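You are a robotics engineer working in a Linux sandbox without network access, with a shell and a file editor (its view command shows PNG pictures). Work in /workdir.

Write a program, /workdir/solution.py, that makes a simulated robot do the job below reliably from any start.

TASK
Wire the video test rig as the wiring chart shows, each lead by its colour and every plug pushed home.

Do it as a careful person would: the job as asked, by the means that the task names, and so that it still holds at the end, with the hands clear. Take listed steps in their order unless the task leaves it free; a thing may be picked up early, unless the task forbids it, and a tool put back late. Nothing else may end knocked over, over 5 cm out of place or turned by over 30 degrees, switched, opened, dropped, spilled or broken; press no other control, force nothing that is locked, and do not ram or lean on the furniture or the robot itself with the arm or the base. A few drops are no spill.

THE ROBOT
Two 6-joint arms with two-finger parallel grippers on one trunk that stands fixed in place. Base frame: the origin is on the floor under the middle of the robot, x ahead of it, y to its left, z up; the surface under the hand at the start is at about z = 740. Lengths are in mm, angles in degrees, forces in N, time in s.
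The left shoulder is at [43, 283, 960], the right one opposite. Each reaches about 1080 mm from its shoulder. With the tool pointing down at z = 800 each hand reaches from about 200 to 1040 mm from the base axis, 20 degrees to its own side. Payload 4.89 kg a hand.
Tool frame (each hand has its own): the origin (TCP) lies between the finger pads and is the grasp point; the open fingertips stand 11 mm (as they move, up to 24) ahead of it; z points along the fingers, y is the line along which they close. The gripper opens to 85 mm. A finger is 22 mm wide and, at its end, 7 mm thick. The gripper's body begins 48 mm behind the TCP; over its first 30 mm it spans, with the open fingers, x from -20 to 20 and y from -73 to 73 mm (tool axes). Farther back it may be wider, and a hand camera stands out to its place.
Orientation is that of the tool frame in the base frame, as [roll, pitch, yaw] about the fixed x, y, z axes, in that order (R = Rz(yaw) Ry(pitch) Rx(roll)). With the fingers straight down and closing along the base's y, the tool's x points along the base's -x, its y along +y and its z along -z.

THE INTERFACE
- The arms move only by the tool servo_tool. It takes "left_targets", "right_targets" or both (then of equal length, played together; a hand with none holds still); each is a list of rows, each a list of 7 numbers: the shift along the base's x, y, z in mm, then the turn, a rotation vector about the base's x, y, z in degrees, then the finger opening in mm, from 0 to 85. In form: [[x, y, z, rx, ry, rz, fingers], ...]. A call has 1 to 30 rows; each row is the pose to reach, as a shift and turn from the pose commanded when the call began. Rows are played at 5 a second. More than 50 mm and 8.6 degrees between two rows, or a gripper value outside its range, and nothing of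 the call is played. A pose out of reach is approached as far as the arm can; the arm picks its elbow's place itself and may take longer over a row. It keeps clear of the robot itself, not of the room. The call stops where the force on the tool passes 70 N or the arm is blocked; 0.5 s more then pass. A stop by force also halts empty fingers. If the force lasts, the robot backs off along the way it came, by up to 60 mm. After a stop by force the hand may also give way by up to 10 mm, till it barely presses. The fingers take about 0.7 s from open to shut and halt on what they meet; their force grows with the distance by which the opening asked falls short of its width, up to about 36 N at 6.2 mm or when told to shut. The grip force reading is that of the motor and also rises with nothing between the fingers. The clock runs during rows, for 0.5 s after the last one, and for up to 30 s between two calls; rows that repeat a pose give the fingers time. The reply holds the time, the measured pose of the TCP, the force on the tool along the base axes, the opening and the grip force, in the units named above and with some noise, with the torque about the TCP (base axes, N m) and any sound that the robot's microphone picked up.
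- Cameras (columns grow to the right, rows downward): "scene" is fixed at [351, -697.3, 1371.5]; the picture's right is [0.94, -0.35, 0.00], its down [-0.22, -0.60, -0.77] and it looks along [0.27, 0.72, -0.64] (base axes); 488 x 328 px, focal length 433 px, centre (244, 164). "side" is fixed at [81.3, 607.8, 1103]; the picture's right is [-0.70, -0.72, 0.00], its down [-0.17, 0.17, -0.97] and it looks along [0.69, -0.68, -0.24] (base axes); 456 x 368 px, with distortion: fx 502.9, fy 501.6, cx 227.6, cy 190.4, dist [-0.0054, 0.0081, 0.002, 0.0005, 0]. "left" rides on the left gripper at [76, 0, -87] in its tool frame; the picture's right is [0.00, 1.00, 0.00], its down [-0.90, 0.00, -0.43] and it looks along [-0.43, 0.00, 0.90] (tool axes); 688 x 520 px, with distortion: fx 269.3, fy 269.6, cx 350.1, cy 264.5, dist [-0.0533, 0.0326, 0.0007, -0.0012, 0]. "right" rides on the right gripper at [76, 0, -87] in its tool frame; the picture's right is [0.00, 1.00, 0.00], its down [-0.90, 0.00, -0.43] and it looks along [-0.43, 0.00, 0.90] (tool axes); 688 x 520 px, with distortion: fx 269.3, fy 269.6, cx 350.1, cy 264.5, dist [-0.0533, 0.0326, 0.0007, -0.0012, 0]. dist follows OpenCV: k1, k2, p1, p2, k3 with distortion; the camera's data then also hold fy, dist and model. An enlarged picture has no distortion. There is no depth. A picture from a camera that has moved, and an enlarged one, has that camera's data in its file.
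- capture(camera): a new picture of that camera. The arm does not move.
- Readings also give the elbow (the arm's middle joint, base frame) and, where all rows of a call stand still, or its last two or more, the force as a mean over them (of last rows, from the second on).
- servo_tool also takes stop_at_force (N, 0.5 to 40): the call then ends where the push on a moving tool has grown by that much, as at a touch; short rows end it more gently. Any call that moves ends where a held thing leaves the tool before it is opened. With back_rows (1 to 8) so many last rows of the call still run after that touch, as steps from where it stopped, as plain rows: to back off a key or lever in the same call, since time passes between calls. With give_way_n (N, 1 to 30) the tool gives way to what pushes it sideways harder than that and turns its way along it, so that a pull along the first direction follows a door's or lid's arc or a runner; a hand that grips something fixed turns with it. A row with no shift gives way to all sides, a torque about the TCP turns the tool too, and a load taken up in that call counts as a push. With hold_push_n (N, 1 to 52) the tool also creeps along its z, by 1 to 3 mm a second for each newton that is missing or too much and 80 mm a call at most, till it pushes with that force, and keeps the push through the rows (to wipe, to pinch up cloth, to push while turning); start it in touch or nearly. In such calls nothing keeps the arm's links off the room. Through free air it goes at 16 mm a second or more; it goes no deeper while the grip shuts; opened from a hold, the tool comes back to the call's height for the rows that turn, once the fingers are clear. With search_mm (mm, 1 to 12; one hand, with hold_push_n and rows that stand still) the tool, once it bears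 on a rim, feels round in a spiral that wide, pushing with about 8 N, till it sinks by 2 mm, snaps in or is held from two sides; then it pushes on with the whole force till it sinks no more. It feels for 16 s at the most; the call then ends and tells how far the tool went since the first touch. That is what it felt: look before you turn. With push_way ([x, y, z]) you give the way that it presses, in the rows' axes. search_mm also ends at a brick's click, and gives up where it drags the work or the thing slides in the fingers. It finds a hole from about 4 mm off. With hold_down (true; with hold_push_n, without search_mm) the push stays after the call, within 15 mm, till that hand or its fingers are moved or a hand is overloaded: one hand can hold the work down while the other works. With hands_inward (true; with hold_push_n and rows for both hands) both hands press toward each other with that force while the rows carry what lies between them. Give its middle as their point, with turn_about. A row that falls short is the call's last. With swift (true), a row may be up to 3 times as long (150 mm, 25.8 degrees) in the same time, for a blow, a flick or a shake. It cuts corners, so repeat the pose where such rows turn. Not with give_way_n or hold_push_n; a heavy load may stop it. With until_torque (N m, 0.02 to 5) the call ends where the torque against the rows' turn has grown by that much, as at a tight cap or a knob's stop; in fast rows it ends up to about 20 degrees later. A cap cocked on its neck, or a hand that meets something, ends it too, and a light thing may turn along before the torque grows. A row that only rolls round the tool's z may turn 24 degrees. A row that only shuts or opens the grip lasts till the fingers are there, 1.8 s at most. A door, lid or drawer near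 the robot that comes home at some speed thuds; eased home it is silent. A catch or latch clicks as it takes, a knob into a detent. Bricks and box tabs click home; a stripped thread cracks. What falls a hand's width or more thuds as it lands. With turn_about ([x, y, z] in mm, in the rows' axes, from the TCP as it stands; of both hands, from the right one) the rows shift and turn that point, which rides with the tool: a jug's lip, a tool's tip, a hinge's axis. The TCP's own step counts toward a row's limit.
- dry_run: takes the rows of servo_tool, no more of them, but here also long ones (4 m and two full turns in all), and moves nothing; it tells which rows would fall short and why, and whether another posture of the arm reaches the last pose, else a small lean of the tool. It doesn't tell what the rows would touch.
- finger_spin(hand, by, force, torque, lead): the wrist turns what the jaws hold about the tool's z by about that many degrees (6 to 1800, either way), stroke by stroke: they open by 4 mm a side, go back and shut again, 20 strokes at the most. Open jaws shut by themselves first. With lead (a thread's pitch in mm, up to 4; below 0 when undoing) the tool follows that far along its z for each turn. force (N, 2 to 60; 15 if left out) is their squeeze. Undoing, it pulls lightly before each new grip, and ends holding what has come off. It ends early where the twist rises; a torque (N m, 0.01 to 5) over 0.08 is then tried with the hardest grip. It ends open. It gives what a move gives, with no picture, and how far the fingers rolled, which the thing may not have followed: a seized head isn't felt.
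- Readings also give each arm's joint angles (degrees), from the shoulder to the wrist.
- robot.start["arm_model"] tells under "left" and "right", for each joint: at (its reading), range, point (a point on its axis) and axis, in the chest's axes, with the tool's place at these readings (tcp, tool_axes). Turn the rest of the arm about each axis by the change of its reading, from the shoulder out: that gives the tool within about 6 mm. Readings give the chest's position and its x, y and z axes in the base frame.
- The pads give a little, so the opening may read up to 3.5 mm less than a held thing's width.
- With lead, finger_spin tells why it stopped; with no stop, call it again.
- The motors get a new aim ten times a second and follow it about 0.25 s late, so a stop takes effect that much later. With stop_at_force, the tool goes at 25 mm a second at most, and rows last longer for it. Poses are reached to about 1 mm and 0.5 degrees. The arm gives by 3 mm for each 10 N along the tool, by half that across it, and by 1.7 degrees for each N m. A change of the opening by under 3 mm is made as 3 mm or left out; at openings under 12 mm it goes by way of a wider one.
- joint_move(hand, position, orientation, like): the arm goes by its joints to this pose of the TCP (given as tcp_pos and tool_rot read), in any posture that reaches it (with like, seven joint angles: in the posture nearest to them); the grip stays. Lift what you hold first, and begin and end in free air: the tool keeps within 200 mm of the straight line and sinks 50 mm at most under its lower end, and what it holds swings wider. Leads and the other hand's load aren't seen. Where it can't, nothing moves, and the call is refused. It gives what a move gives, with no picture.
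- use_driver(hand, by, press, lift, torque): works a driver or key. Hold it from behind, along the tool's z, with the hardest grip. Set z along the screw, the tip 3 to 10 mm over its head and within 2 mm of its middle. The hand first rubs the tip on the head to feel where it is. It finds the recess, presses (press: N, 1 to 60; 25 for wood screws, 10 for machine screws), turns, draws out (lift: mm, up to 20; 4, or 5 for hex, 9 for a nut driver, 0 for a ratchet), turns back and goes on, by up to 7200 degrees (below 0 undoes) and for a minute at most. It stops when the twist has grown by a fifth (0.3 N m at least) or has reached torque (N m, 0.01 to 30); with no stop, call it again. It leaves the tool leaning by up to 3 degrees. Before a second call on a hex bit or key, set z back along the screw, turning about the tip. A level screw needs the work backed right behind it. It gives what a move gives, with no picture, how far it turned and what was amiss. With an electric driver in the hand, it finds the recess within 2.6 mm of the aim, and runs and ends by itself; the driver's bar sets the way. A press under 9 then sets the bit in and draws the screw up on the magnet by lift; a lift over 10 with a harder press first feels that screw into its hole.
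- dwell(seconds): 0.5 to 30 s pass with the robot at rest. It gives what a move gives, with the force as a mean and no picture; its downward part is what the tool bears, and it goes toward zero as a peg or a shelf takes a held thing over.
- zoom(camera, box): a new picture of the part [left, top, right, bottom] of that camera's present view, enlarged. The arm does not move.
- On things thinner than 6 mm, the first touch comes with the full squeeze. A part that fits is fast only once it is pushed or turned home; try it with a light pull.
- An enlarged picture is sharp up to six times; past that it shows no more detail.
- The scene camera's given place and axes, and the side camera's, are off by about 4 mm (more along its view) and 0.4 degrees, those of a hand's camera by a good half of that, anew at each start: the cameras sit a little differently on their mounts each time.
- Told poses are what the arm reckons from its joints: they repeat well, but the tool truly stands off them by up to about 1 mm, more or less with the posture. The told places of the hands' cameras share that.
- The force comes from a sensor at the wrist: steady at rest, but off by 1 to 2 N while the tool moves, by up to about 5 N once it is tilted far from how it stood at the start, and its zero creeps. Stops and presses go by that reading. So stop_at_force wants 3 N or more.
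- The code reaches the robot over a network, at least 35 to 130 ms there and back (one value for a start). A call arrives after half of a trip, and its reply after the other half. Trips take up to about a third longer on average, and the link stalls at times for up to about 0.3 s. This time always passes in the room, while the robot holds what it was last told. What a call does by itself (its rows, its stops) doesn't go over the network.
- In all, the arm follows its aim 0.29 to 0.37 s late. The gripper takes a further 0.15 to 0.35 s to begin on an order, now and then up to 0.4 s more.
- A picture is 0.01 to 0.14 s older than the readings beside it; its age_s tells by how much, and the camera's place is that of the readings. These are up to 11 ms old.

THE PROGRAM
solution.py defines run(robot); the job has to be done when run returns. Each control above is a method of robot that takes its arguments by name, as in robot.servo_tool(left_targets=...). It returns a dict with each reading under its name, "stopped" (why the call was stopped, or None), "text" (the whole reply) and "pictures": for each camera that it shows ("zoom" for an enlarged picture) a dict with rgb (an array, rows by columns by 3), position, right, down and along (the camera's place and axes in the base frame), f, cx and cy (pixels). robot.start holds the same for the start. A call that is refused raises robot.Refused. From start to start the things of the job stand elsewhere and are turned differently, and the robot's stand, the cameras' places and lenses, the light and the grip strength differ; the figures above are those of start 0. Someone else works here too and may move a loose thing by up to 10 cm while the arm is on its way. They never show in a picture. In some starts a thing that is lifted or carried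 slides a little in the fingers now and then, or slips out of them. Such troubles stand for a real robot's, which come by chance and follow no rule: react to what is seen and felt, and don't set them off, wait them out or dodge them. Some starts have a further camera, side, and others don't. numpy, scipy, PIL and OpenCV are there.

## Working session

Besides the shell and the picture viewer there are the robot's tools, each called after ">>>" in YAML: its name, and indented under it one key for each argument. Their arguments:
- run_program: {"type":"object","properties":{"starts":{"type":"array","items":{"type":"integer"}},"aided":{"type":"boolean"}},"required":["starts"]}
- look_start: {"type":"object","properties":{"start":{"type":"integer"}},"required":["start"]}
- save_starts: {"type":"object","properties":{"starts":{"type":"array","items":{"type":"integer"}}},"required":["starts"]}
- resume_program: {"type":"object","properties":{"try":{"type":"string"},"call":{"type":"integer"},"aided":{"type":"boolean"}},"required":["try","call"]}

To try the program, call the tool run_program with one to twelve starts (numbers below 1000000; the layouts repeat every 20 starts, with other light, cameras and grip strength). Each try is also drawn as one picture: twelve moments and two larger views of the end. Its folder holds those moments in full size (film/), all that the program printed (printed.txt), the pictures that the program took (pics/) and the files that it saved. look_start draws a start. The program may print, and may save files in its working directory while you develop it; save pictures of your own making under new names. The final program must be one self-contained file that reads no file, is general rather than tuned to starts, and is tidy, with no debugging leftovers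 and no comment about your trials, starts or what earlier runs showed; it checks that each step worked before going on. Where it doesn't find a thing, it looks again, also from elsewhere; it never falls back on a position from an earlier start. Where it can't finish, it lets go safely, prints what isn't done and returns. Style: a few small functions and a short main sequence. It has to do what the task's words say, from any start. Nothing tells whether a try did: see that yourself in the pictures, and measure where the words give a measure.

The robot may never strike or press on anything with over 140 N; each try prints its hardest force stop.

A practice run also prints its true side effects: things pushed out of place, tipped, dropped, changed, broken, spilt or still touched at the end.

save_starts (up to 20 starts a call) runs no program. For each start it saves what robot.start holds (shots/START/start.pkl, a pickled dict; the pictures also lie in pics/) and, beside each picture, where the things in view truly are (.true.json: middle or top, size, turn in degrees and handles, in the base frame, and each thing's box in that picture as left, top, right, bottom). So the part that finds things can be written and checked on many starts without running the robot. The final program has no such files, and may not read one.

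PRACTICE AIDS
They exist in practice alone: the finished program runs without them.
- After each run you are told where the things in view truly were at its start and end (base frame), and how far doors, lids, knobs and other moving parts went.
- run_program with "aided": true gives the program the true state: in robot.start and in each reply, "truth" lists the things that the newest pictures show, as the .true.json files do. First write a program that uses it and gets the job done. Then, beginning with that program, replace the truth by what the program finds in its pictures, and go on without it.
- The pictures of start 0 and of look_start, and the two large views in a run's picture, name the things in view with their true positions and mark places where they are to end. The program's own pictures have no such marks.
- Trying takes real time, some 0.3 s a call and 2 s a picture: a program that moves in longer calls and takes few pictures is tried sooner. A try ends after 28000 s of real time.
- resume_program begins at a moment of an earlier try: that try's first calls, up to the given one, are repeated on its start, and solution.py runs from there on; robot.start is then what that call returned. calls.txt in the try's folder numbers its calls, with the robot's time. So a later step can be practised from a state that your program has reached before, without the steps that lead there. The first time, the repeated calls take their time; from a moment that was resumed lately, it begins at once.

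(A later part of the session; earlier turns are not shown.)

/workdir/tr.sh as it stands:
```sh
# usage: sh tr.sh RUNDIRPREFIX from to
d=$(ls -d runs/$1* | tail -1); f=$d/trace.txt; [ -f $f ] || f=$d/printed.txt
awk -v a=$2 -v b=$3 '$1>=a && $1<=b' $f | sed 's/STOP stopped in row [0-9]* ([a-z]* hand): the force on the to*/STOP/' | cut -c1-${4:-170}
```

>>> run_program:
  starts: [230,221,222,224,226,227,229,234,235,238]
  aided: true

```text
start 230: the program ran to its end; ended at 1331 s after 535 calls; force stops 0; side effects: none; picture: runs/035_start230/film.png
truly, at the start (base frame, mm): video lead middle [703.0, 68.0, 753.0]; jack plug middle [542.0, 235.0, 756.0], turned -24.0 degrees; jack plug middle [863.0, -100.0, 756.0], turned 30.0 degrees; audio lead middle [781.0, -59.0, 753.0]; jack plug middle [620.0, 108.0, 756.0], turned -26.0 degrees; jack plug middle [942.0, -226.0, 756.0], turned -4.0 degrees; video lead middle [666.0, 16.0, 753.0]; jack plug middle [505.0, 183.0, 756.0], turned -26.0 degrees; jack plug middle [827.0, -151.0, 756.0], turned -4.0 degrees; video lead middle [727.0, -92.0, 753.0]; jack plug middle [566.0, 75.0, 756.0], turned -23.0 degrees; jack plug middle [888.0, -259.0, 756.0], turned 19.0 degrees; audio lead middle [609.0, -14.0, 753.0]; jack plug middle [448.0, 153.0, 756.0], turned 5.0 degrees; jack plug middle [770.0, -181.0, 756.0], turned 25.0 degrees; video lead middle [690.0, -144.0, 753.0]
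truly, at the end (base frame, mm): video lead middle [699.0, -57.0, 769.0]; jack plug middle [728.0, 84.0, 792.0], turned 122.0 degrees; jack plug middle [842.0, -35.0, 792.0], turned 145.0 degrees; audio lead middle [539.0, 107.0, 770.0]; jack plug middle [590.0, 228.0, 792.0], turned 11.0 degrees; jack plug middle [661.0, 153.0, 792.0], turned -122.0 degrees; video lead middle [844.0, -209.0, 769.0]; jack plug middle [894.0, -89.0, 792.0], turned -45.0 degrees; jack plug middle [972.0, -170.0, 792.0], turned -60.0 degrees; video lead middle [698.0, -39.0, 778.0]; jack plug middle [684.0, 131.0, 792.0], turned 121.0 degrees; jack plug middle [864.0, -57.0, 792.0], turned -82.0 degrees; audio lead middle [511.0, 136.0, 772.0]; jack plug middle [559.0, 259.0, 792.0], turned -36.0 degrees; jack plug middle [639.0, 177.0, 792.0], turned 52.0 degrees; video lead middle [684.0, -45.0, 770.0]
snapped 14 max gap -0.1

start 221: the program ran to its end; ended at 1461 s after 577 calls; force stops 0; side effects: none; picture: runs/035_start221/film.png
truly, at the start (base frame, mm): video lead middle [735.0, -7.0, 753.0]; jack plug middle [736.0, 225.0, 756.0], turned -68.0 degrees; jack plug middle [735.0, -239.0, 756.0], turned -14.0 degrees; audio lead middle [704.0, -152.0, 753.0]; jack plug middle [705.0, 79.0, 756.0], turned -70.0 degrees; jack plug middle [703.0, -385.0, 756.0], turned -48.0 degrees; video lead middle [673.0, -18.0, 753.0]; jack plug middle [674.0, 214.0, 756.0], turned -70.0 degrees; jack plug middle [673.0, -250.0, 756.0], turned -48.0 degrees; video lead middle [642.0, -138.0, 753.0]; jack plug middle [643.0, 94.0, 756.0], turned -67.0 degrees; jack plug middle [641.0, -370.0, 756.0], turned -25.0 degrees; audio lead middle [611.0, 0.0,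 753.0]; jack plug middle [612.0, 232.0, 756.0], turned -39.0 degrees; jack plug middle [611.0, -232.0, 756.0], turned -19.0 degrees; video lead middle [580.0, -150.0, 753.0]
truly, at the end (base frame, mm): video lead middle [669.0, -45.0, 776.0]; jack plug middle [765.0, -12.0, 792.0], turned -74.0 degrees; jack plug middle [765.0, -176.0, 792.0], turned -170.0 degrees; audio lead middle [673.0, 76.0, 774.0]; jack plug middle [766.0, 186.0, 792.0], turned -89.0 degrees; jack plug middle [765.0, 84.0, 792.0], turned 104.0 degrees; video lead middle [644.0, -307.0, 770.0]; jack plug middle [765.0, -252.0, 792.0], turned -88.0 degrees; jack plug middle [764.0, -365.0, 792.0], turned -164.0 degrees; video lead middle [667.0, -56.0, 775.0]; jack plug middle [765.0, 52.0, 792.0], turned -15.0 degrees; jack plug middle [765.0, -208.0, 792.0], turned 118.0 degrees; audio lead middle [645.0, 175.0, 771.0]; jack plug middle [766.0, 230.0, 792.0], turned -103.0 degrees; jack plug middle [766.0, 116.0, 792.0], turned 30.0 degrees; video lead middle [667.0, -31.0, 775.0]
snapped 14 max gap -1.1

start 222: the program ran to its end; ended at 1880 s after 746 calls; force stops 0; side effects: none; picture: runs/035_start222/film.png
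truly, at the start (base frame, mm): video lead middle [679.0, 102.0, 753.0]; jack plug middle [678.0, 334.0, 756.0], turned -68.0 degrees; jack plug middle [680.0, -130.0, 756.0], turned -14.0 degrees; audio lead middle [649.0, -44.0, 753.0]; jack plug middle [648.0, 188.0, 756.0], turned -69.0 degrees; jack plug middle [649.0, -276.0, 756.0], turned -47.0 degrees; video lead middle [617.0, 90.0, 753.0]; jack plug middle [616.0, 322.0, 756.0], turned -69.0 degrees; jack plug middle [618.0, -142.0, 756.0], turned -47.0 degrees; video lead middle [586.0, -30.0, 753.0]; jack plug middle [586.0, 202.0, 756.0], turned -66.0 degrees; jack plug middle [587.0, -262.0, 756.0], turned -25.0 degrees; audio lead middle [555.0, 108.0, 753.0]; jack plug middle [554.0, 340.0, 756.0], turned -39.0 degrees; jack plug middle [556.0, -124.0, 756.0], turned -18.0 degrees; video lead middle [525.0, -42.0, 753.0]
truly, at the end (base frame, mm): video lead middle [626.0, 24.0, 777.0]; jack plug middle [709.0, 98.0, 792.0], turned 91.0 degrees; jack plug middle [710.0, -68.0, 792.0], turned 37.0 degrees; audio lead middle [613.0, 189.0, 777.0]; jack plug middle [709.0, 296.0, 792.0], turned -94.0 degrees; jack plug middle [710.0, 193.0, 792.0], turned -89.0 degrees; video lead middle [589.0, -199.0, 774.0]; jack plug middle [711.0, -144.0, 792.0], turned -149.0 degrees; jack plug middle [710.0, -255.0, 792.0], turned 62.0 degrees; video lead middle [618.0, 56.0, 779.0]; jack plug middle [709.0, 162.0, 792.0], turned 63.0 degrees; jack plug middle [710.0, -100.0, 792.0], turned 101.0 degrees; audio lead middle [588.0, 283.0, 771.0]; jack plug middle [709.0, 340.0, 792.0], turned -3.0 degrees; jack plug middle [709.0, 225.0, 792.0], turned 54.0 degrees; video lead middle [589.0, 32.0, 770.0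]
snapped 14 max gap -0.8

start 224: the program ran to its end; ended at 1596 s after 631 calls; force stops 0; side effects: none; picture: runs/035_start224/film.png
truly, at the start (base frame, mm): video lead middle [787.0, 141.0, 753.0]; jack plug middle [785.0, 373.0, 756.0], turned -67.0 degrees; jack plug middle [788.0, -91.0, 756.0], turned -14.0 degrees; audio lead middle [756.0, -5.0, 753.0]; jack plug middle [755.0, 227.0, 756.0], turned -69.0 degrees; jack plug middle [758.0, -237.0, 756.0], turned -47.0 degrees; video lead middle [725.0, 129.0, 753.0]; jack plug middle [723.0, 361.0, 756.0], turned -69.0 degrees; jack plug middle [726.0, -103.0, 756.0], turned -47.0 degrees; video lead middle [694.0, 8.0, 753.0]; jack plug middle [693.0, 240.0, 756.0], turned -66.0 degrees; jack plug middle [696.0, -224.0, 756.0], turned -25.0 degrees; audio lead middle [663.0, 146.0, 753.0]; jack plug middle [661.0, 378.0, 756.0], turned -39.0 degrees; jack plug middle [664.0, -86.0, 756.0], turned -18.0 degrees; video lead middle [632.0, -4.0, 753.0]
truly, at the end (base frame, mm): video lead middle [700.0, 54.0, 769.0]; jack plug middle [818.0, 137.0, 792.0], turned -15.0 degrees; jack plug middle [819.0, -29.0, 792.0], turned 99.0 degrees; audio lead middle [697.0, 289.0, 771.0]; jack plug middle [817.0, 334.0, 792.0], turned 56.0 degrees; jack plug middle [817.0, 232.0, 792.0], turned -89.0 degrees; video lead middle [699.0, -160.0, 770.0]; jack plug middle [819.0, -105.0, 792.0], turned 7.0 degrees; jack plug middle [819.0, -217.0, 792.0], turned 128.0 degrees; video lead middle [711.0, 67.0, 778.0]; jack plug middle [817.0, 200.0, 792.0], turned -56.0 degrees; jack plug middle [819.0, -61.0, 792.0], turned -151.0 degrees; audio lead middle [695.0, 320.0, 772.0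]; jack plug middle [817.0, 378.0, 792.0], turned -90.0 degrees; jack plug middle [817.0, 264.0, 792.0], turned -88.0 degrees; video lead middle [697.0, 73.0, 770.0]
snapped 14 max gap 2.1

start 226: the program ran to its end; ended at 1347 s after 546 calls; force stops 0; side effects: none; picture: runs/035_start226/film.png
truly, at the start (base frame, mm): video lead middle [677.0, -7.0, 753.0]; jack plug middle [679.0, 225.0, 756.0], turned -68.0 degrees; jack plug middle [676.0, -239.0, 756.0], turned -14.0 degrees; audio lead middle [645.0, -152.0, 753.0]; jack plug middle [647.0, 79.0, 756.0], turned -70.0 degrees; jack plug middle [644.0, -385.0, 756.0], turned -48.0 degrees; video lead middle [615.0, -18.0, 753.0]; jack plug middle [617.0, 214.0, 756.0], turned -70.0 degrees; jack plug middle [614.0, -250.0, 756.0], turned -48.0 degrees; video lead middle [583.0, -138.0, 753.0]; jack plug middle [585.0, 94.0, 756.0], turned -67.0 degrees; jack plug middle [582.0, -370.0, 756.0], turned -25.0 degrees; audio lead middle [554.0, 0.0, 753.0]; jack plug middle [555.0, 232.0, 756.0], turned -40.0 degrees; jack plug middle [552.0, -232.0, 756.0], turned -19.0 degrees; video lead middle [521.0, -150.0, 753.0]
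truly, at the end (base frame, mm): video lead middle [588.0, -94.0, 769.0]; jack plug middle [707.0, -13.0, 792.0], turned 55.0 degrees; jack plug middle [706.0, -178.0, 792.0], turned 107.0 degrees; audio lead middle [587.0, 135.0, 770.0]; jack plug middle [709.0, 186.0, 792.0], turned -67.0 degrees; jack plug middle [708.0, 83.0, 792.0], turned 97.0 degrees; video lead middle [585.0, -307.0, 770.0]; jack plug middle [705.0, -253.0, 792.0], turned -70.0 degrees; jack plug middle [704.0, -365.0, 792.0], turned 119.0 degrees; video lead middle [599.0, -79.0, 778.0]; jack plug middle [707.0, 51.0, 792.0], turned -14.0 degrees; jack plug middle [706.0, -209.0, 792.0], turned -173.0 degrees; audio lead middle [588.0, 174.0, 771.0]; jack plug middle [709.0, 230.0, 792.0], turned 93.0 degrees; jack plug middle [708.0, 115.0, 791.0], turned 156.0 degrees; video lead middle [586.0, -75.0, 770.0]
snapped 14 max gap 0.6

start 227: the program ran to its end; ended at 1663 s after 637 calls; force stops 0; side effects: none; picture: runs/035_start227/film.png
truly, at the start (base frame, mm): video lead middle [728.0, 193.0, 753.0]; jack plug middle [730.0, 425.0, 756.0], turned -68.0 degrees; jack plug middle [725.0, -39.0, 756.0], turned -15.0 degrees; audio lead middle [695.0, 48.0, 753.0]; jack plug middle [697.0, 279.0, 756.0], turned -70.0 degrees; jack plug middle [692.0, -185.0, 756.0], turned -48.0 degrees; video lead middle [665.0, 182.0, 753.0]; jack plug middle [668.0, 414.0, 756.0], turned -70.0 degrees; jack plug middle [663.0, -50.0, 756.0], turned -48.0 degrees; video lead middle [633.0, 62.0, 753.0]; jack plug middle [636.0, 294.0, 756.0], turned -67.0 degrees; jack plug middle [631.0, -170.0, 756.0], turned -26.0 degrees; audio lead middle [604.0, 200.0, 753.0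]; jack plug middle [606.0, 432.0, 756.0], turned -40.0 degrees; jack plug middle [601.0, -32.0, 756.0], turned -19.0 degrees; video lead middle [571.0, 51.0, 753.0]
truly, at the end (base frame, mm): video lead middle [660.0, 153.0, 775.0]; jack plug middle [757.0, 187.0, 792.0], turned -69.0 degrees; jack plug middle [755.0, 23.0, 792.0], turned -101.0 degrees; audio lead middle [664.0, 279.0, 771.0]; jack plug middle [760.0, 386.0, 792.0], turned 89.0 degrees; jack plug middle [758.0, 282.0, 792.0], turned 92.0 degrees; video lead middle [633.0, -107.0, 770.0]; jack plug middle [754.0, -53.0, 792.0], turned -68.0 degrees; jack plug middle [753.0, -165.0, 792.0], turned 133.0 degrees; video lead middle [660.0, 146.0, 775.0]; jack plug middle [758.0, 251.0, 792.0], turned 80.0 degrees; jack plug middle [755.0, -9.0, 792.0], turned 132.0 degrees; audio lead middle [638.0, 376.0, 771.0]; jack plug middle [760.0, 430.0, 792.0], turned -101.0 degrees; jack plug middle [759.0, 315.0, 792.0], turned -90.0 degrees; video lead middle [660.0, 169.0, 775.0]
snapped 14 max gap 2.9

start 229: the program ran to its end; ended at 1572 s after 622 calls; force stops 0; side effects: none; picture: runs/035_start229/film.png
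truly, at the start (base frame, mm): video lead middle [679.0, 56.0, 753.0]; jack plug middle [683.0, 288.0, 756.0], turned -150.0 degrees; jack plug middle [676.0, -176.0, 756.0], turned 1.0 degrees; audio lead middle [646.0, -90.0, 753.0]; jack plug middle [649.0, 142.0, 756.0], turned -151.0 degrees; jack plug middle [642.0, -322.0, 756.0], turned -5.0 degrees; video lead middle [617.0, 45.0, 753.0]; jack plug middle [620.0, 277.0, 756.0], turned -150.0 degrees; jack plug middle [613.0, -187.0, 756.0], turned -3.0 degrees; video lead middle [584.0, -75.0, 753.0]; jack plug middle [588.0, 157.0, 756.0], turned -146.0 degrees; jack plug middle [581.0, -307.0, 756.0], turned -5.0 degrees; audio lead middle [555.0, 64.0, 753.0]; jack plug middle [559.0, 296.0, 756.0], turned -144.0 degrees; jack plug middle [552.0, -168.0, 756.0], turned -3.0 degrees; video lead middle [522.0, -86.0, 753.0]
truly, at the end (base frame, mm): video lead middle [589.0, -31.0, 769.0]; jack plug middle [709.0, 47.0, 792.0], turned 71.0 degrees; jack plug middle [707.0, -114.0, 792.0], turned 119.0 degrees; audio lead middle [590.0, 198.0, 770.0]; jack plug middle [711.0, 248.0, 792.0], turned 38.0 degrees; jack plug middle [710.0, 143.0, 792.0], turned 106.0 degrees; video lead middle [585.0, -243.0, 770.0]; jack plug middle [706.0, -190.0, 792.0], turned 40.0 degrees; jack plug middle [705.0, -303.0, 792.0], turned 148.0 degrees; video lead middle [600.0, -17.0, 778.0]; jack plug middle [709.0, 111.0, 792.0], turned -30.0 degrees; jack plug middle [707.0, -146.0, 792.0], turned 98.0 degrees; audio lead middle [590.0, 237.0, 771.0]; jack plug middle [712.0, 292.0, 792.0], turned 64.0 degrees; jack plug middle [710.0, 175.0, 792.0], turned 35.0 degrees; video lead middle [587.0, -13.0, 770.0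]
snapped 14 max gap 4.1

start 234: the program ran to its end; ended at 1386 s after 560 calls; force stops 0; side effects: none; picture: runs/035_start234/film.png
truly, at the start (base frame, mm): video lead middle [741.0, -6.0, 753.0]; jack plug middle [738.0, 226.0, 756.0], turned -67.0 degrees; jack plug middle [743.0, -238.0, 756.0], turned -13.0 degrees; audio lead middle [711.0, -153.0, 753.0]; jack plug middle [708.0, 79.0, 756.0], turned -69.0 degrees; jack plug middle [714.0, -385.0, 756.0], turned -47.0 degrees; video lead middle [679.0, -19.0, 753.0]; jack plug middle [676.0, 213.0, 756.0], turned -69.0 degrees; jack plug middle [681.0, -251.0, 756.0], turned -47.0 degrees; video lead middle [649.0, -139.0, 753.0]; jack plug middle [646.0, 92.0, 756.0], turned -66.0 degrees; jack plug middle [652.0, -372.0, 756.0], turned -24.0 degrees; audio lead middle [617.0, -2.0, 753.0]; jack plug middle [614.0, 230.0, 756.0], turned -39.0 degrees; jack plug middle [619.0, -234.0, 756.0], turned -18.0 degrees; video lead middle [587.0, -152.0, 753.0]
truly, at the end (base frame, mm): video lead middle [652.0, -95.0, 769.0]; jack plug middle [770.0, -13.0, 792.0], turned 66.0 degrees; jack plug middle [772.0, -176.0, 792.0], turned 108.0 degrees; audio lead middle [648.0, 136.0, 770.0]; jack plug middle [768.0, 187.0, 792.0], turned 6.0 degrees; jack plug middle [769.0, 83.0, 792.0], turned 111.0 degrees; video lead middle [653.0, -308.0, 770.0]; jack plug middle [773.0, -252.0, 792.0], turned -87.0 degrees; jack plug middle [774.0, -364.0, 792.0], turned 157.0 degrees; video lead middle [663.0, -81.0, 778.0]; jack plug middle [769.0, 51.0, 792.0], turned 61.0 degrees; jack plug middle [772.0, -208.0, 792.0], turned -144.0 degrees; audio lead middle [647.0, 174.0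, 772.0]; jack plug middle [768.0, 231.0, 792.0], turned -49.0 degrees; jack plug middle [769.0, 114.0, 792.0], turned 45.0 degrees; video lead middle [650.0, -76.0, 770.0]
snapped 14 max gap 0.0

start 235: the program ran to its end; ended at 1362 s after 527 calls; force stops 0; side effects: none; picture: runs/035_start235/film.png
truly, at the start (base frame, mm): video lead middle [689.0, 3.0, 753.0]; jack plug middle [695.0, 235.0, 756.0], turned -149.0 degrees; jack plug middle [683.0, -229.0, 756.0], turned 5.0 degrees; audio lead middle [654.0, -142.0, 753.0]; jack plug middle [660.0, 89.0, 756.0], turned -143.0 degrees; jack plug middle [649.0, -374.0, 756.0], turned 11.0 degrees; video lead middle [627.0, -8.0, 753.0]; jack plug middle [633.0, 224.0, 756.0], turned -142.0 degrees; jack plug middle [621.0, -240.0, 756.0], turned 9.0 degrees; video lead middle [593.0, -127.0, 753.0]; jack plug middle [599.0, 105.0, 756.0], turned -140.0 degrees; jack plug middle [587.0, -359.0, 756.0], turned 9.0 degrees; audio lead middle [565.0, 12.0, 753.0]; jack plug middle [571.0, 244.0, 756.0], turned -135.0 degrees; jack plug middle [559.0, -220.0, 756.0], turned 8.0 degrees; video lead middle [530.0, -137.0, 753.0]
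truly, at the end (base frame, mm): video lead middle [600.0, -82.0, 769.0]; jack plug middle [720.0, -3.0, 792.0], turned 39.0 degrees; jack plug middle [716.0, -168.0, 792.0], turned -154.0 degrees; audio lead middle [603.0, 148.0, 770.0]; jack plug middle [725.0, 193.0, 792.0], turned -68.0 degrees; jack plug middle [723.0, 93.0, 792.0], turned -115.0 degrees; video lead middle [593.0, -293.0, 770.0]; jack plug middle [714.0, -244.0, 792.0], turned 38.0 degrees; jack plug middle [711.0, -356.0, 792.0], turned -150.0 degrees; video lead middle [612.0, -67.0, 778.0]; jack plug middle [722.0, 61.0, 792.0], turned -23.0 degrees; jack plug middle [715.0, -200.0, 792.0], turned 99.0 degrees; audio lead middle [604.0, 186.0, 772.0]; jack plug middle [727.0, 237.0, 792.0], turned -150.0 degrees; jack plug middle [724.0, 125.0, 792.0], turned -48.0 degrees; video lead middle [598.0, -63.0, 770.0]
snapped 14 max gap 1.8

start 238: the program ran to its end; ended at 1281 s after 512 calls; force stops 0; side effects: none; picture: runs/035_start238/film.png
truly, at the start (base frame, mm): video lead middle [692.0, 98.0, 753.0]; jack plug middle [692.0, 330.0, 756.0], turned -59.0 degrees; jack plug middle [692.0, -134.0, 756.0], turned -20.0 degrees; audio lead middle [661.0, -48.0, 753.0]; jack plug middle [661.0, 184.0, 756.0], turned -62.0 degrees; jack plug middle [661.0, -280.0, 756.0], turned -53.0 degrees; video lead middle [630.0, 86.0, 753.0]; jack plug middle [630.0, 318.0, 756.0], turned -62.0 degrees; jack plug middle [630.0, -146.0, 756.0], turned -53.0 degrees; video lead middle [599.0, -34.0, 753.0]; jack plug middle [599.0, 198.0, 756.0], turned -63.0 degrees; jack plug middle [599.0, -266.0, 756.0], turned -32.0 degrees; audio lead middle [568.0, 104.0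, 753.0]; jack plug middle [568.0, 336.0, 756.0], turned -40.0 degrees; jack plug middle [568.0, -128.0, 756.0], turned -24.0 degrees; video lead middle [537.0, -46.0, 753.0]
truly, at the end (base frame, mm): video lead middle [604.0, 13.0, 769.0]; jack plug middle [723.0, 94.0, 792.0], turned -56.0 degrees; jack plug middle [723.0, -70.0, 792.0], turned 97.0 degrees; audio lead middle [602.0, 243.0, 771.0]; jack plug middle [723.0, 291.0, 792.0], turned 9.0 degrees; jack plug middle [723.0, 190.0, 792.0], turned 109.0 degrees; video lead middle [603.0, -200.0, 770.0]; jack plug middle [723.0, -146.0, 792.0], turned -76.0 degrees; jack plug middle [723.0, -259.0, 792.0], turned 124.0 degrees; video lead middle [616.0, 28.0, 778.0]; jack plug middle [723.0, 158.0, 792.0], turned 14.0 degrees; jack plug middle [723.0, -102.0, 792.0], turned -159.0 degrees; audio lead middle [602.0, 281.0, 772.0]; jack plug middle [723.0, 335.0, 792.0], turned -98.0 degrees; jack plug middle [723.0, 222.0, 792.0], turned 44.0 degrees; video lead middle [602.0, 32.0, 770.0]
snapped 14 max gap 2.0
```

```bash
cd /workdir; python stats4.py 035 330 | cut -c1-330 | head -70; grep -h "STOP!\|MOVE SHORT\|thud" runs/035_*/trace.txt | cut -c1-220 | sed 's/^ *[0-9]* *//' | awk '{k=$1" "$NF; c[k]++; if(c[k]<=2) print}' | head -20
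```

```text
035_start221
    45 blue: T45 F(r,carry0 0.6) !carry T130 @-63,306,6/87 @-66,-180,6/-90 * *
    300 yellow: T300 F(l,carry2 0.6) !carry T400 @-171,157,6/80 @-193,-329,6/-88 * *
    535 green: T535 F(r,carry1 0.1) !carry T620 @-223,305,7/90 @-224,-183,5/-90 * *
    876 orange: T876 F(l,carry0 0.9) !carry T963 @-90,157,5/92 !pick @-68,-331,4/-79 T1056 @-88,68,9/88 @-57,-333,7/-49 * *
035_start222
    46 blue: T46 !pick T139 @-70,244,6/121 !pick @-63,-190,6/-57 T243 @-133,223,5/78 @-57,-190,6/-36 F(r,carry0 0.7) !carry T338 @-130,224,6/73 @-57,-190,7/-34 * *
    472 yellow: T472 * F(l,insert0 0.9) !insert T607 !pick T627 @-42,38,5/-15 pull !carry T688 !pick T708 @-46,38,4/-8 pull !carry T773 @-49,40,5/10 *
    853 green: T853 F(l,carry0 0.6) !carry T938 @-220,294,5/89 @-229,-190,8/-92 * *
    1236 orange: T1236 pull !carry T1337 @-86,103,17/60 @-78,-245,6/3 pull F(l,carry1 1.0) !carry T1439 @-121,118,9/58 @-76,-245,6/7 * *
035_start224
    45 blue: T45 F(r,carry1 0.9) !carry T141 @-63,311,6/89 @-185,-136,7/-86 * *
    322 yellow: T322 F(l,carry0 0.9) !carry T408 @-199,160,6/89 @-196,-330,8/-90 * *
    659 red: T659 * F(l,line_up0 0.9) !insert T770 @-29,128,8/13 *
    873 orange: T873 F(r,carry2 0.4) !carry T977 @-72,170,5/36 @-182,-190,8/-64 SLIP !carry T1076 @-72,171,6/34 @-170,-204,7/-57 * *
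    1214 purple: T1214 SLIP !carry T1301 @-100,296,6/85 @-133,-188,8/-86 * *
035_start226
    168 yellow: T168 F(l,carry1 0.2) !carry T255 @-192,158,7/87 @-194,-329,4/-90 * *
    629 orange: T629 F(l,carry1 0.4) !carry T722 @-142,137,6/80 @-69,-331,8/-87 SLIP !carry T816 @-187,128,5/94 @-69,-333,6/-88 * *
    1120 white: T1120 F(l,carry0 0.6) !carry T1206 @-161,300,7/84 @-163,-180,6/-76 * *
035_start227
    46 blue: T46 !pick T140 @-61,307,6/71 @-61,-147,8/-106 F(l,carry0 0.5) !carry T238 @-62,309,7/56 @-69,-145,4/-101 * *
    638 red: T638 F(l,carry1 0.2) !carry T727 @-140,165,6/90 @-133,-318,6/-91 * *
    851 orange: T851 F(l,carry0 0.7) !carry T938 @-90,154,6/91 !pick @-70,-332,7/-86 T1034 @-81,64,7/90 @-84,-343,5/-126 SLIP !carry T1134 @-91,68,7/85 @-99,-349,6/-130 * *
    1444 white: T1444 F(l,carry0 0.7) !carry T1532 @-162,305,6/89 @-163,-180,7/-90 * *
035_start229
    44 blue: T44 F(r,carry0 1.0) !carry T130 @-65,308,6/86 @-61,-180,5/-88 * *
    312 yellow: T312 F(r,carry0 0.6) !carry T395 @-191,165,8/86 @-195,-321,6/-89 * *
    542 green: T542 pull !carry T626 @-223,301,8/89 @-227,-190,7/-90 F(r,carry0 0.7) !carry T720 @-221,302,7/89 @-228,-185,4/-92 * *
    867 red: T867 F(r,carry0 0.6) !carry T951 @-129,176,8/93 @-134,-310,7/-94 pull !carry T1042 @-128,178,7/94 @-135,-312,6/-92 * *
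035_start230
    191 yellow: T191 F(l,carry1 0.5) !carry T281 @-194,155,6/86 @-194,-330,8/-90 * *
    536 red: T536 * F(l,insert0 0.7) !insert T648 @-20,142,6/24 *
    718 orange: T718 F(l,carry1 0.8) !carry T810 @-176,122,9/75 @-69,-330,7/-85 * *
    973 purple: T973 F(l,carry0 0.5) !carry T1059 @-103,286,7/88 @-103,-198,8/-81 * *
035_start234
    168 yellow: T168 F(r,carry0 0.7) !carry T253 @-192,167,5/86 @-198,-318,7/-89 * *
    379 green: T379 F(r,carry0 0.8) !carry T465 @-223,306,6/90 @-227,-181,8/-92 * *
    600 red: T600 * F(l,insert0 0.5) !insert T711 @-24,138,6/24 *
    784 orange: T784 F(r,carry0 0.7) !carry T872 @-87,165,5/74 @-78,-312,7/-94 * *
    1006 purple: T1006 SLIP !carry T1092 @-97,298,5/80 @-129,-184,9/-89 * *
035_start235
    468 red: T468 F(r,carry1 0.4) !carry T557 @-128,188,8/85 @-164,-289,5/-83 * *
    707 orange: T707 F(l,carry3 0.4) !carry T824 @-99,150,8/79 @-73,-330,6/-83 * *
    1124 white: T1124 F(l,carry2 0.5) !carry moved(4,-1) moved(4,0) T1232 @-174,309,8/87 @-165,-180,11/-88 * *
035_start238
    216 yellow: T216 F(r,carry1 0.2) !carry T302 @-192,164,5/87 @-194,-321,7/-90 * *
    665 orange: T665 F(l,carry0 1.0) !carry T752 @-96,157,6/93 @-67,-330,8/-79 * *
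    911 purple: T911 F(r,carry0 0.8) !carry T996 @-96,298,8/84 @-96,-185,6/-89 * *
carry l [-154.8  155.7  209.3] F[-0.5  0.5  1.2] g16.8  heard: thud
carry r [-221.8 -156.6  100.3] F[-0.3  0.3 -0.1] g16.8  heard: thud
enter l tip [ 8.   0.1 -1.6] F[-0.6  0.  -0.5] g12.8 STOP! stopped in row 2 (left hand): it sank and bears again, or is held from two  the left tool went since the first touch: [2.9, -1.3, -0.2]
enter l tip [10.   1.5  3.7] F[-2.2  0.3  3.6] g13.2 STOP! stopped in row 2 (left hand): it sank and bears again, or is held from two  the left tool went since the first touch: [6.1, 1.6, 5.4]
MOVE SHORT in close_on {'left': array([ 2.9, -0.5,  5.8])}
enter r tip [10.8  1.1 -2.5] F[-3.4  0.4  1.2] g12.7 STOP! stopped in row 2 (right hand): it sank and bears again, or is held from two the right tool went since the first touch: [8.4, 1.2, 0.3]
MOVE SHORT in press_home {'left': array([6.4, 0.5, 5. ])}
enter l tip [12.5 -2.4 -3.6] F[-2.  -0.9  2. ] g12.7 STOP! stopped in row 2 (left hand): it sank and bears again, or is held from two  the left tool went since the first touch: [8.6, -2.8, -1.7]
MOVE SHORT in press_home {'left': array([ 4.8, -0.1,  3. ])}
MOVE SHORT in press_home {'left': array([ 7.4, -0.2,  1.6])}
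enter r tip [ 8.6 -0.8  2.2] F[-1.   0.3  1. ] g12.9 STOP! stopped in row 2 (right hand): it sank and bears again, or is held from two the right tool went since the first touch: [8.9, -0.7, 2.3]
enter l tip [8.1 1.8 1.3] F[-2.5 -0.2  0. ] g12.9 STOP! stopped in row 2 (left hand): it sank and bears again, or is held from two  the left tool went since the first touch: [9.3, 0.7, 2.1]
enter r tip [ 5.2  1.3 -0.7] F[-1.  -1.3 -0.2] g12.9 STOP! stopped in row 2 (right hand): it sank and bears again, or is held from two the right tool went since the first touch: [2.1, 1.4, 0.4]
enter r tip [ 7.9  0.8 -1.2] F[-1.9 -1.   0.3] g12.9 STOP! stopped in row 2 (right hand): it sank and bears again, or is held from two the right tool went since the first touch: [5.2, 0.9, -1.3]
enter r tip [ 6.  -0.9 -0.7] F[-0.7  1.8  0. ] g12.8 STOP! stopped in row 2 (right hand): it sank and bears again, or is held from two the right tool went since the first touch: [2.3, -0.7, 0.1]
enter r tip [11.5  2.2 -3.4] F[-1.8  0.8  0.7] g12.8 STOP! stopped in row 2 (right hand): it sank and bears again, or is held from two the right tool went since the first touch: [10.0, 2.2, -3.2]
MOVE SHORT in press_home {'left': array([5.8, 1.5, 0.4])}
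enter r tip [8.9 1.4 1.9] F[-0.6  0.8  0.4] g12.8 STOP! stopped in row 2 (right hand): it sank and bears again, or is held from two the right tool went since the first touch: [9.0, 0.8, 2.7]
MOVE SHORT in close_on {'right': array([3.1, 0.5, 5.9])}
enter l tip [ 9.  -2.4 -3. ] F[-0.5 -1.3 -0.5] g12.7 STOP! stopped in row 2 (left hand): it sank and bears again, or is held from two  the left tool went since the first touch: [9.1, -1.5, -1.2]
```

View /workdir/runs/035_start222/film.png

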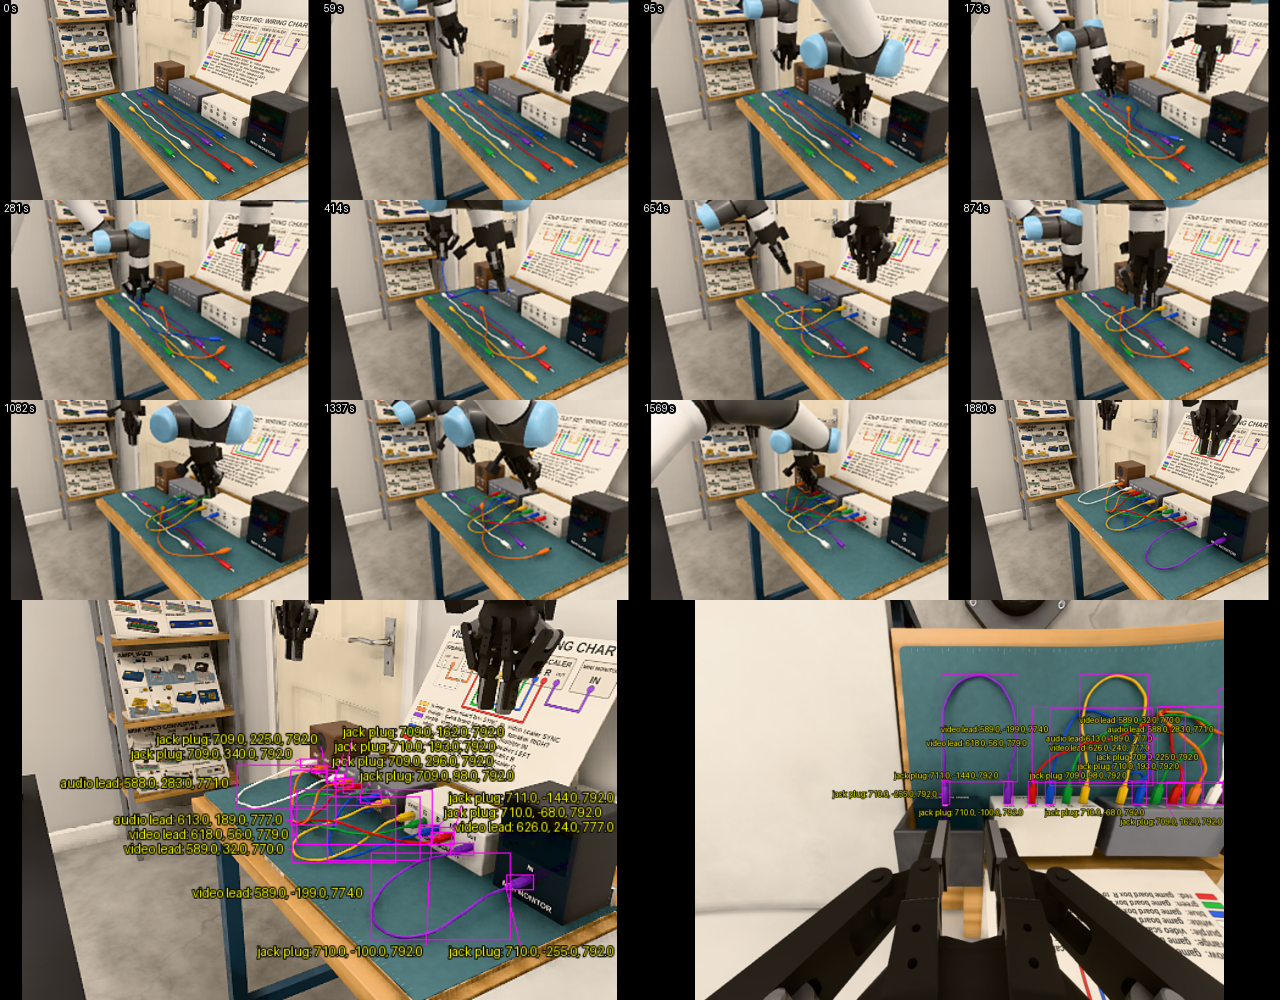

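```bash
cd /workdir && sh tr.sh 035_start222 44 245 200; echo; sh tr.sh 035_start227 44 141 200; echo; sh tr.sh 035_start221 960 1057 200; echo;  sh tr.sh 035_start227 935 1035 200
```

```text
   46 wire blue
   46 take
   52 pick blue left
   54    #40,42 plug blue c0.43 a[89.7  0.  -1.3] at [-35.7 304.7   5. ]
   54    plan [-17.    8.2] [-16.  -0.] clear -0.2 cords 99.0 | [-22.2  31.4] [-3. 14.] clear 5.6 cords 99.0 |
   71    set_down l [-43.3 287.5  26.8] F[ 0.2 -0.1  3.2] g22.3 STOP
   74    close_on l [-64.4 282.1  31.9] F[ 6.1  0.3 11.5] g23.5 
   74    MOVE SHORT in close_on {'left': array([ 2.9, -0.5,  5.8])}
   75    set_down l [-64.7 281.8  32.8] F[2.5 0.8 3.7] g22.8 STOP
   77    close_on l [-65.8 280.4  36.5] F[-0.6 -0.2 12.3] g0.0 
   82   -> pick None
   82 pick blue right
   83    #51,53 plug blue c0.47 a[-91.7  -0.   -1.2] at [ -55.5 -182.5    7.3]
   83    plan [-17.   -3.8] [8. 0.] clear 3.5 cords -3.9 | [-21.8 -13.4] [ 3. 14.] clear 5.3 cords -2.9 |
  100    set_down r [ -59.  -165.2   30. ] F[-0.4 -0.1  2.2] g22.1 STOP
  103    set_down r [ -68.2 -160.5   27.2] F[-0.8 -0.4  1. ] g22.1 STOP
  114    take r [ -68.7 -160.9  237.7] F[-0.2 -0.1  0.1] g13.2 
  114 put_down
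  121    set_down r [ -67.8 -161.    27.4] F[-0.5 -0.1  2.2] g12.7 STOP
  129    again blue [ 0.9 -0.5  0. ]
  139    again blue [-0.  -0.5  0. ]
  139 take
  154 pick blue left
  156    #76,78 plug blue c0.49 a[120.9   0.   -1.7] at [-70.3 244.1   5.6]
  156    plan [-11.7   0. ] [  0. -15.] clear 6.0 cords 7.1 | [-11.3  19.5] [-3. 14.] clear 5.3 cords -2.3 |
  173    set_down l [-64.6 233.9  25.9] F[-0.4  0.2  0.9] g22.1 STOP
  184   -> pick None
  184 pick blue right
  186    #87,89 plug blue c0.39 a[-57.3   0.   -0.2] at [ -63.1 -190.2    6.3]
  186    plan [-21.9   0. ] [ 0. 14.] clear 14.2 cords 18.6 | [-21.9   0. ] [ 0. 14.] clear 14.2 cords 18.6 |
  205    set_down r [ -75.2 -172.6   26.6] F[-0.9 -0.6  1.7] g22.1 STOP
  216    take r [ -75.3 -172.   235.9] F[-0.8  0.  -0.4] g12.7 
  216 put_down
  224    set_down r [ -74.3 -172.3   27.2] F[-1.1 -0.1  1.7] g12.7 STOP
  233    again blue [-0.  0.  0.]
  243    again blue [0.  0.5 0. ]
  243 take

   46 wire blue
   46 take
   52 pick blue left
   54    #40,42 plug blue c0.54 a[89.8 -0.  -1.1] at [-39.6 304.3   7.2]
   54    plan [-17.    8.2] [-16.   0.] clear 3.7 cords 99.0 | [-22.2  28.4] [-3. 14.] clear 6.4 cords 99.0 |
   71    set_down l [-47.3 286.7  27.3] F[ 0.4 -0.7  0.8] g22.1 STOP
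   75    set_down l [-67.5 282.5  26.6] F[ 0.6 -0.1  0.7] g22.1 STOP
   77 pick blue right
   79    #49,51 plug blue c0.53 a[-90.2  -0.   -0.8] at [ -39.9 -184.8    7.7]
   79    plan [-17.   -8.2] [16. -0.] clear 3.9 cords 1.5 | [-22.  -28.4] [ 3. 14.] clear 6.3 cords -2.9 |
   96    set_down r [ -47.6 -167.8   27.3] F[0.5 0.5 1. ] g21.6 STOP
   98    close_on r [ -65.2 -162.2   32.5] F[ 6.5 -0.7 10.2] g23.7 
   98    MOVE SHORT in close_on {'right': array([3.1, 0.5, 5.9])}
  100    set_down r [ -65.9 -161.4   33.2] F[ 2.6 -0.4  2.7] g22.4 STOP
  101    close_on r [ -67.1 -160.8   37.9] F[-0.5  1.  11.4] g0.0 
  106   -> pick None
  116    take l [-67.8 282.5 236.7] F[ 0.8 -0.9 -0.5] g12.7 
  116 put_down
  123    set_down l [-67.1 283.2  26.9] F[ 0.3 -0.1  1. ] g12.7 STOP
  130    again blue [-0.1 -0.5  0. ]
  140    again blue [0.1 0.  0. ]
  140 take

  963    again orange [ 2.5 -0.   0. ]
  963 take
  977 pick orange left
  979    #386,388 plug orange c0.50 a[91.7  0.  -1.5] at [-90.4 157.1   4.6]
  979    plan [-31.9   0. ] [ 0. 14.] clear 2.8 cords -1.0 | [-22.1   1.4] [-3. 14.] clear 5.9 cords -2.3 |
  998    set_down l [-89.1 123.   36.7] F[1.7 0.2 3.2] g22.5 STOP
 1001   -> pick None
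 1001 pick orange right
 1003    #394,396 plug orange c0.49 a[-79.4   0.   -2.7] at [ -68.1 -331.     4.4]
 1003    plan [-21.9   0. ] [ 0. 14.] clear 7.3 cords 99.0 | [-21.9   0. ] [ 0. 14.] clear 7.3 cords 99.0 |
 1022    set_down r [ -72.  -309.1   25.8] F[ 0.3 -0.5  0.7] g22.0 STOP
 1033    take r [ -72.3 -308.7  235.9] F[ 0.4 -0.2 -0.4] g12.8 
 1033 put_down
 1040    set_down r [ -71.2 -309.8   26.8] F[0.  0.1 0.8] g12.8 STOP
 1047    again orange [0.  0.5 0. ]
 1056    again orange [0.  0.5 0. ]
 1056 take

  938    again orange [ 1.7 -0.   0. ]
  938 take
  953 pick orange left
  954    #372,374 plug orange c0.54 a[91.3  0.  -1.5] at [-89.5 154.1   5.7]
  954    plan [-32.   1.] [-2. 14.] clear 7.9 cords -0.2 | [-22.1   1.4] [-3. 14.] clear 6.2 cords -1.3 |
  974    set_down l [-88.9 120.6  34.9] F[1.3 0.1 1.7] g22.1 STOP
  977   -> pick None
  977 pick orange right
  979    #380,382 plug orange c0.52 a[-86.4  -0.   -0.6] at [ -70.4 -332.2    6.8]
  979    plan [-21.9   0. ] [ 0. 14.] clear 6.5 cords 99.0 | [-21.9   0. ] [ 0. 14.] clear 6.5 cords 99.0 |
  999    set_down r [ -71.4 -310.3   25.8] F[0.  0.2 0.8] g22.1 STOP
 1010    take r [ -72.  -310.6  235.6] F[ 0.1  1.1 -1.3] g12.7 
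 1010 put_down
 1017    set_down r [ -70.9 -310.7   26.1] F[-0.1  0.8 -0.1] g12.7 STOP
 1024    again orange [ 0. -0.  0.]
 1034    again orange [ 0. -0.  0.]
 1034 take
```

```bash
cd /workdir && grep -c "close_on" runs/0[23]*/trace.txt | grep -v ":0" ; ls -d runs/0[23]* | wc -l; grep -h "close_on" runs/0[23]*/trace.txt | cut -c1-120 | head -40
```

```text
runs/024_start59/trace.txt:1
runs/025_start59/trace.txt:1
runs/026_start64/trace.txt:4
runs/026_start66/trace.txt:20
runs/026_start70/trace.txt:3
runs/027_start69/trace.txt:3
runs/027_start75/trace.txt:1
runs/027_start76/trace.txt:3
runs/034_start201/trace.txt:1
runs/035_start222/trace.txt:3
runs/035_start227/trace.txt:3
runs/035_start230/trace.txt:1
64
  172    close_on r [ -92.1 -155.2   36.3] F[-1.4  1.7  9.2] g0.0 
  172    close_on r [ -91.4 -155.6   36.5] F[-0.5  1.6  8.8] g0.0 
   67    close_on r [ -63.5 -161.3   36.1] F[ 4.5  1.  15.1] g23.6 
   67    MOVE SHORT in close_on {'right': array([2.4, 1.8, 8.4])}
   70    close_on r [ -63.3 -160.    39.6] F[2.1 0.5 7.9] g0.0 
  147    close_on r [ -68.2 -100.5   37.8] F[-1.2 -0.7 11.3] g0.0 
  349    close_on r [-226.2 -171.8   29.4] F[  0.9 -10.8   6.3] g22.1 
 1730    close_on l [-202.1   70.    26.1] F[0.1 0.4 1.9] g22.1  stops so far: 1, the hardest at 83 N
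 1733    close_on l [-202.1   69.7   26.3] F[0.7 0.5 3.7] g13.2  stops so far: 1, the hardest at 83 N
 1747    close_on r [ -90.  -194.7   25.2] F[-0.1 -0.1  0.3] g13.2  stops so far: 1, the hardest at 83 N
 1821    close_on l [-202.3   69.8   25.9] F[-0.6  0.3  0.2] g21.6  stops so far: 1, the hardest at 83 N
 1824    close_on l [-202.6   69.7   26.2] F[0.5 0.  0.9] g12.7  stops so far: 1, the hardest at 83 N
 1837    close_on r [ -94.5 -192.7   27.6] F[ 0.3  0.5 -0.3] g21.6  stops so far: 1, the hardest at 83 N
 1840    close_on r [ -95.9 -192.2   25.5] F[0.  0.5 0.1] g13.2  stops so far: 1, the hardest at 83 N
 1914    close_on l [-202.5   69.6   26.1] F[-0.4 -0.4  1.1] g21.6  stops so far: 1, the hardest at 83 N
 1918    close_on l [-202.3   69.7   26.1] F[-0.4  0.6  0.5] g12.7  stops so far: 1, the hardest at 83 N
 1931    close_on r [-101.5 -185.3   27.5] F[ 0.6  0.7 -0.1] g22.3  stops so far: 1, the hardest at 83 N
 1934    close_on r [-102.2 -186.1   25.6] F[0.3 0.2 0.4] g12.7  stops so far: 1, the hardest at 83 N
 2009    close_on l [-202.1   69.5   26. ] F[-0.2 -0.1  1. ] g21.6  stops so far: 1, the hardest at 83 N
 2012    close_on l [-202.1   69.4   26.3] F[0.3 0.1 3.8] g12.7  stops so far: 1, the hardest at 83 N
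 2025    close_on r [-137.9 -182.5   26. ] F[-0.1 -0.7 -0.9] g22.3  stops so far: 1, the hardest at 83 N
 2028    close_on r [-137.4 -182.3   25.8] F[-0.2 -0.7 -1.2] g13.2  stops so far: 1, the hardest at 83 N
 2083    close_on l [-201.8   69.    26.1] F[-0.7  0.7  0.3] g21.6  stops so far: 1, the hardest at 83 N
 2087    close_on l [-201.8   68.9   26.4] F[-0.8  0.8  0.7] g12.7  stops so far: 1, the hardest at 83 N
 2100    close_on r [-134.4 -179.8   28.6] F[ 0.2 -0.6 -1.2] g22.1  stops so far: 1, the hardest at 83 N
 2104    close_on r [-132.6 -179.7   26.5] F[-0.6 -0.5  2.5] g13.2  stops so far: 1, the hardest at 83 N
   53    close_on l [-63.4 281.8  32.8] F[ 7.2  6.2 11.4] g23.1 
   53    MOVE SHORT in close_on {'left': array([3.9, 0.6, 6.1])}
   56    close_on l [-65.3 280.9  38. ] F[ 0.  -0.4  2.4] g0.0 STOP! stopped in row 3 (left hand): the held thing left t
   89    close_on r [ -63.1 -161.6   31.8] F[ 7.   0.3 10.4] g23.8 
   89    MOVE SHORT in close_on {'right': array([3.5, 0.1, 5.4])}
   92    close_on r [ -63.7 -159.6   37. ] F[ 0.2  2.1 11.6] g0.0 
  198    close_on r [-156.6 -127.2   37.8] F[-3.1  3.  18.6] g0.0 
 2001    close_on r [-163.8 -154.9   31.7] F[ 0.2 10.5 10.4] g22.8 
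 2001    MOVE SHORT in close_on {'right': array([0.3, 3.8, 4.5])}
 2004    close_on r [-163.7 -154.5   35.1] F[0.1 5.4 8.5] g7.3 
  777    close_on l [-91.8 142.8  32.7] F[0.1 0.1 8.4] g11.2 
   74    close_on l [-64.4 282.1  31.9] F[ 6.1  0.3 11.5] g23.5 
   74    MOVE SHORT in close_on {'left': array([ 2.9, -0.5,  5.8])}
   77    close_on l [-65.8 280.4  36.5] F[-0.6 -0.2 12.3] g0.0 
```

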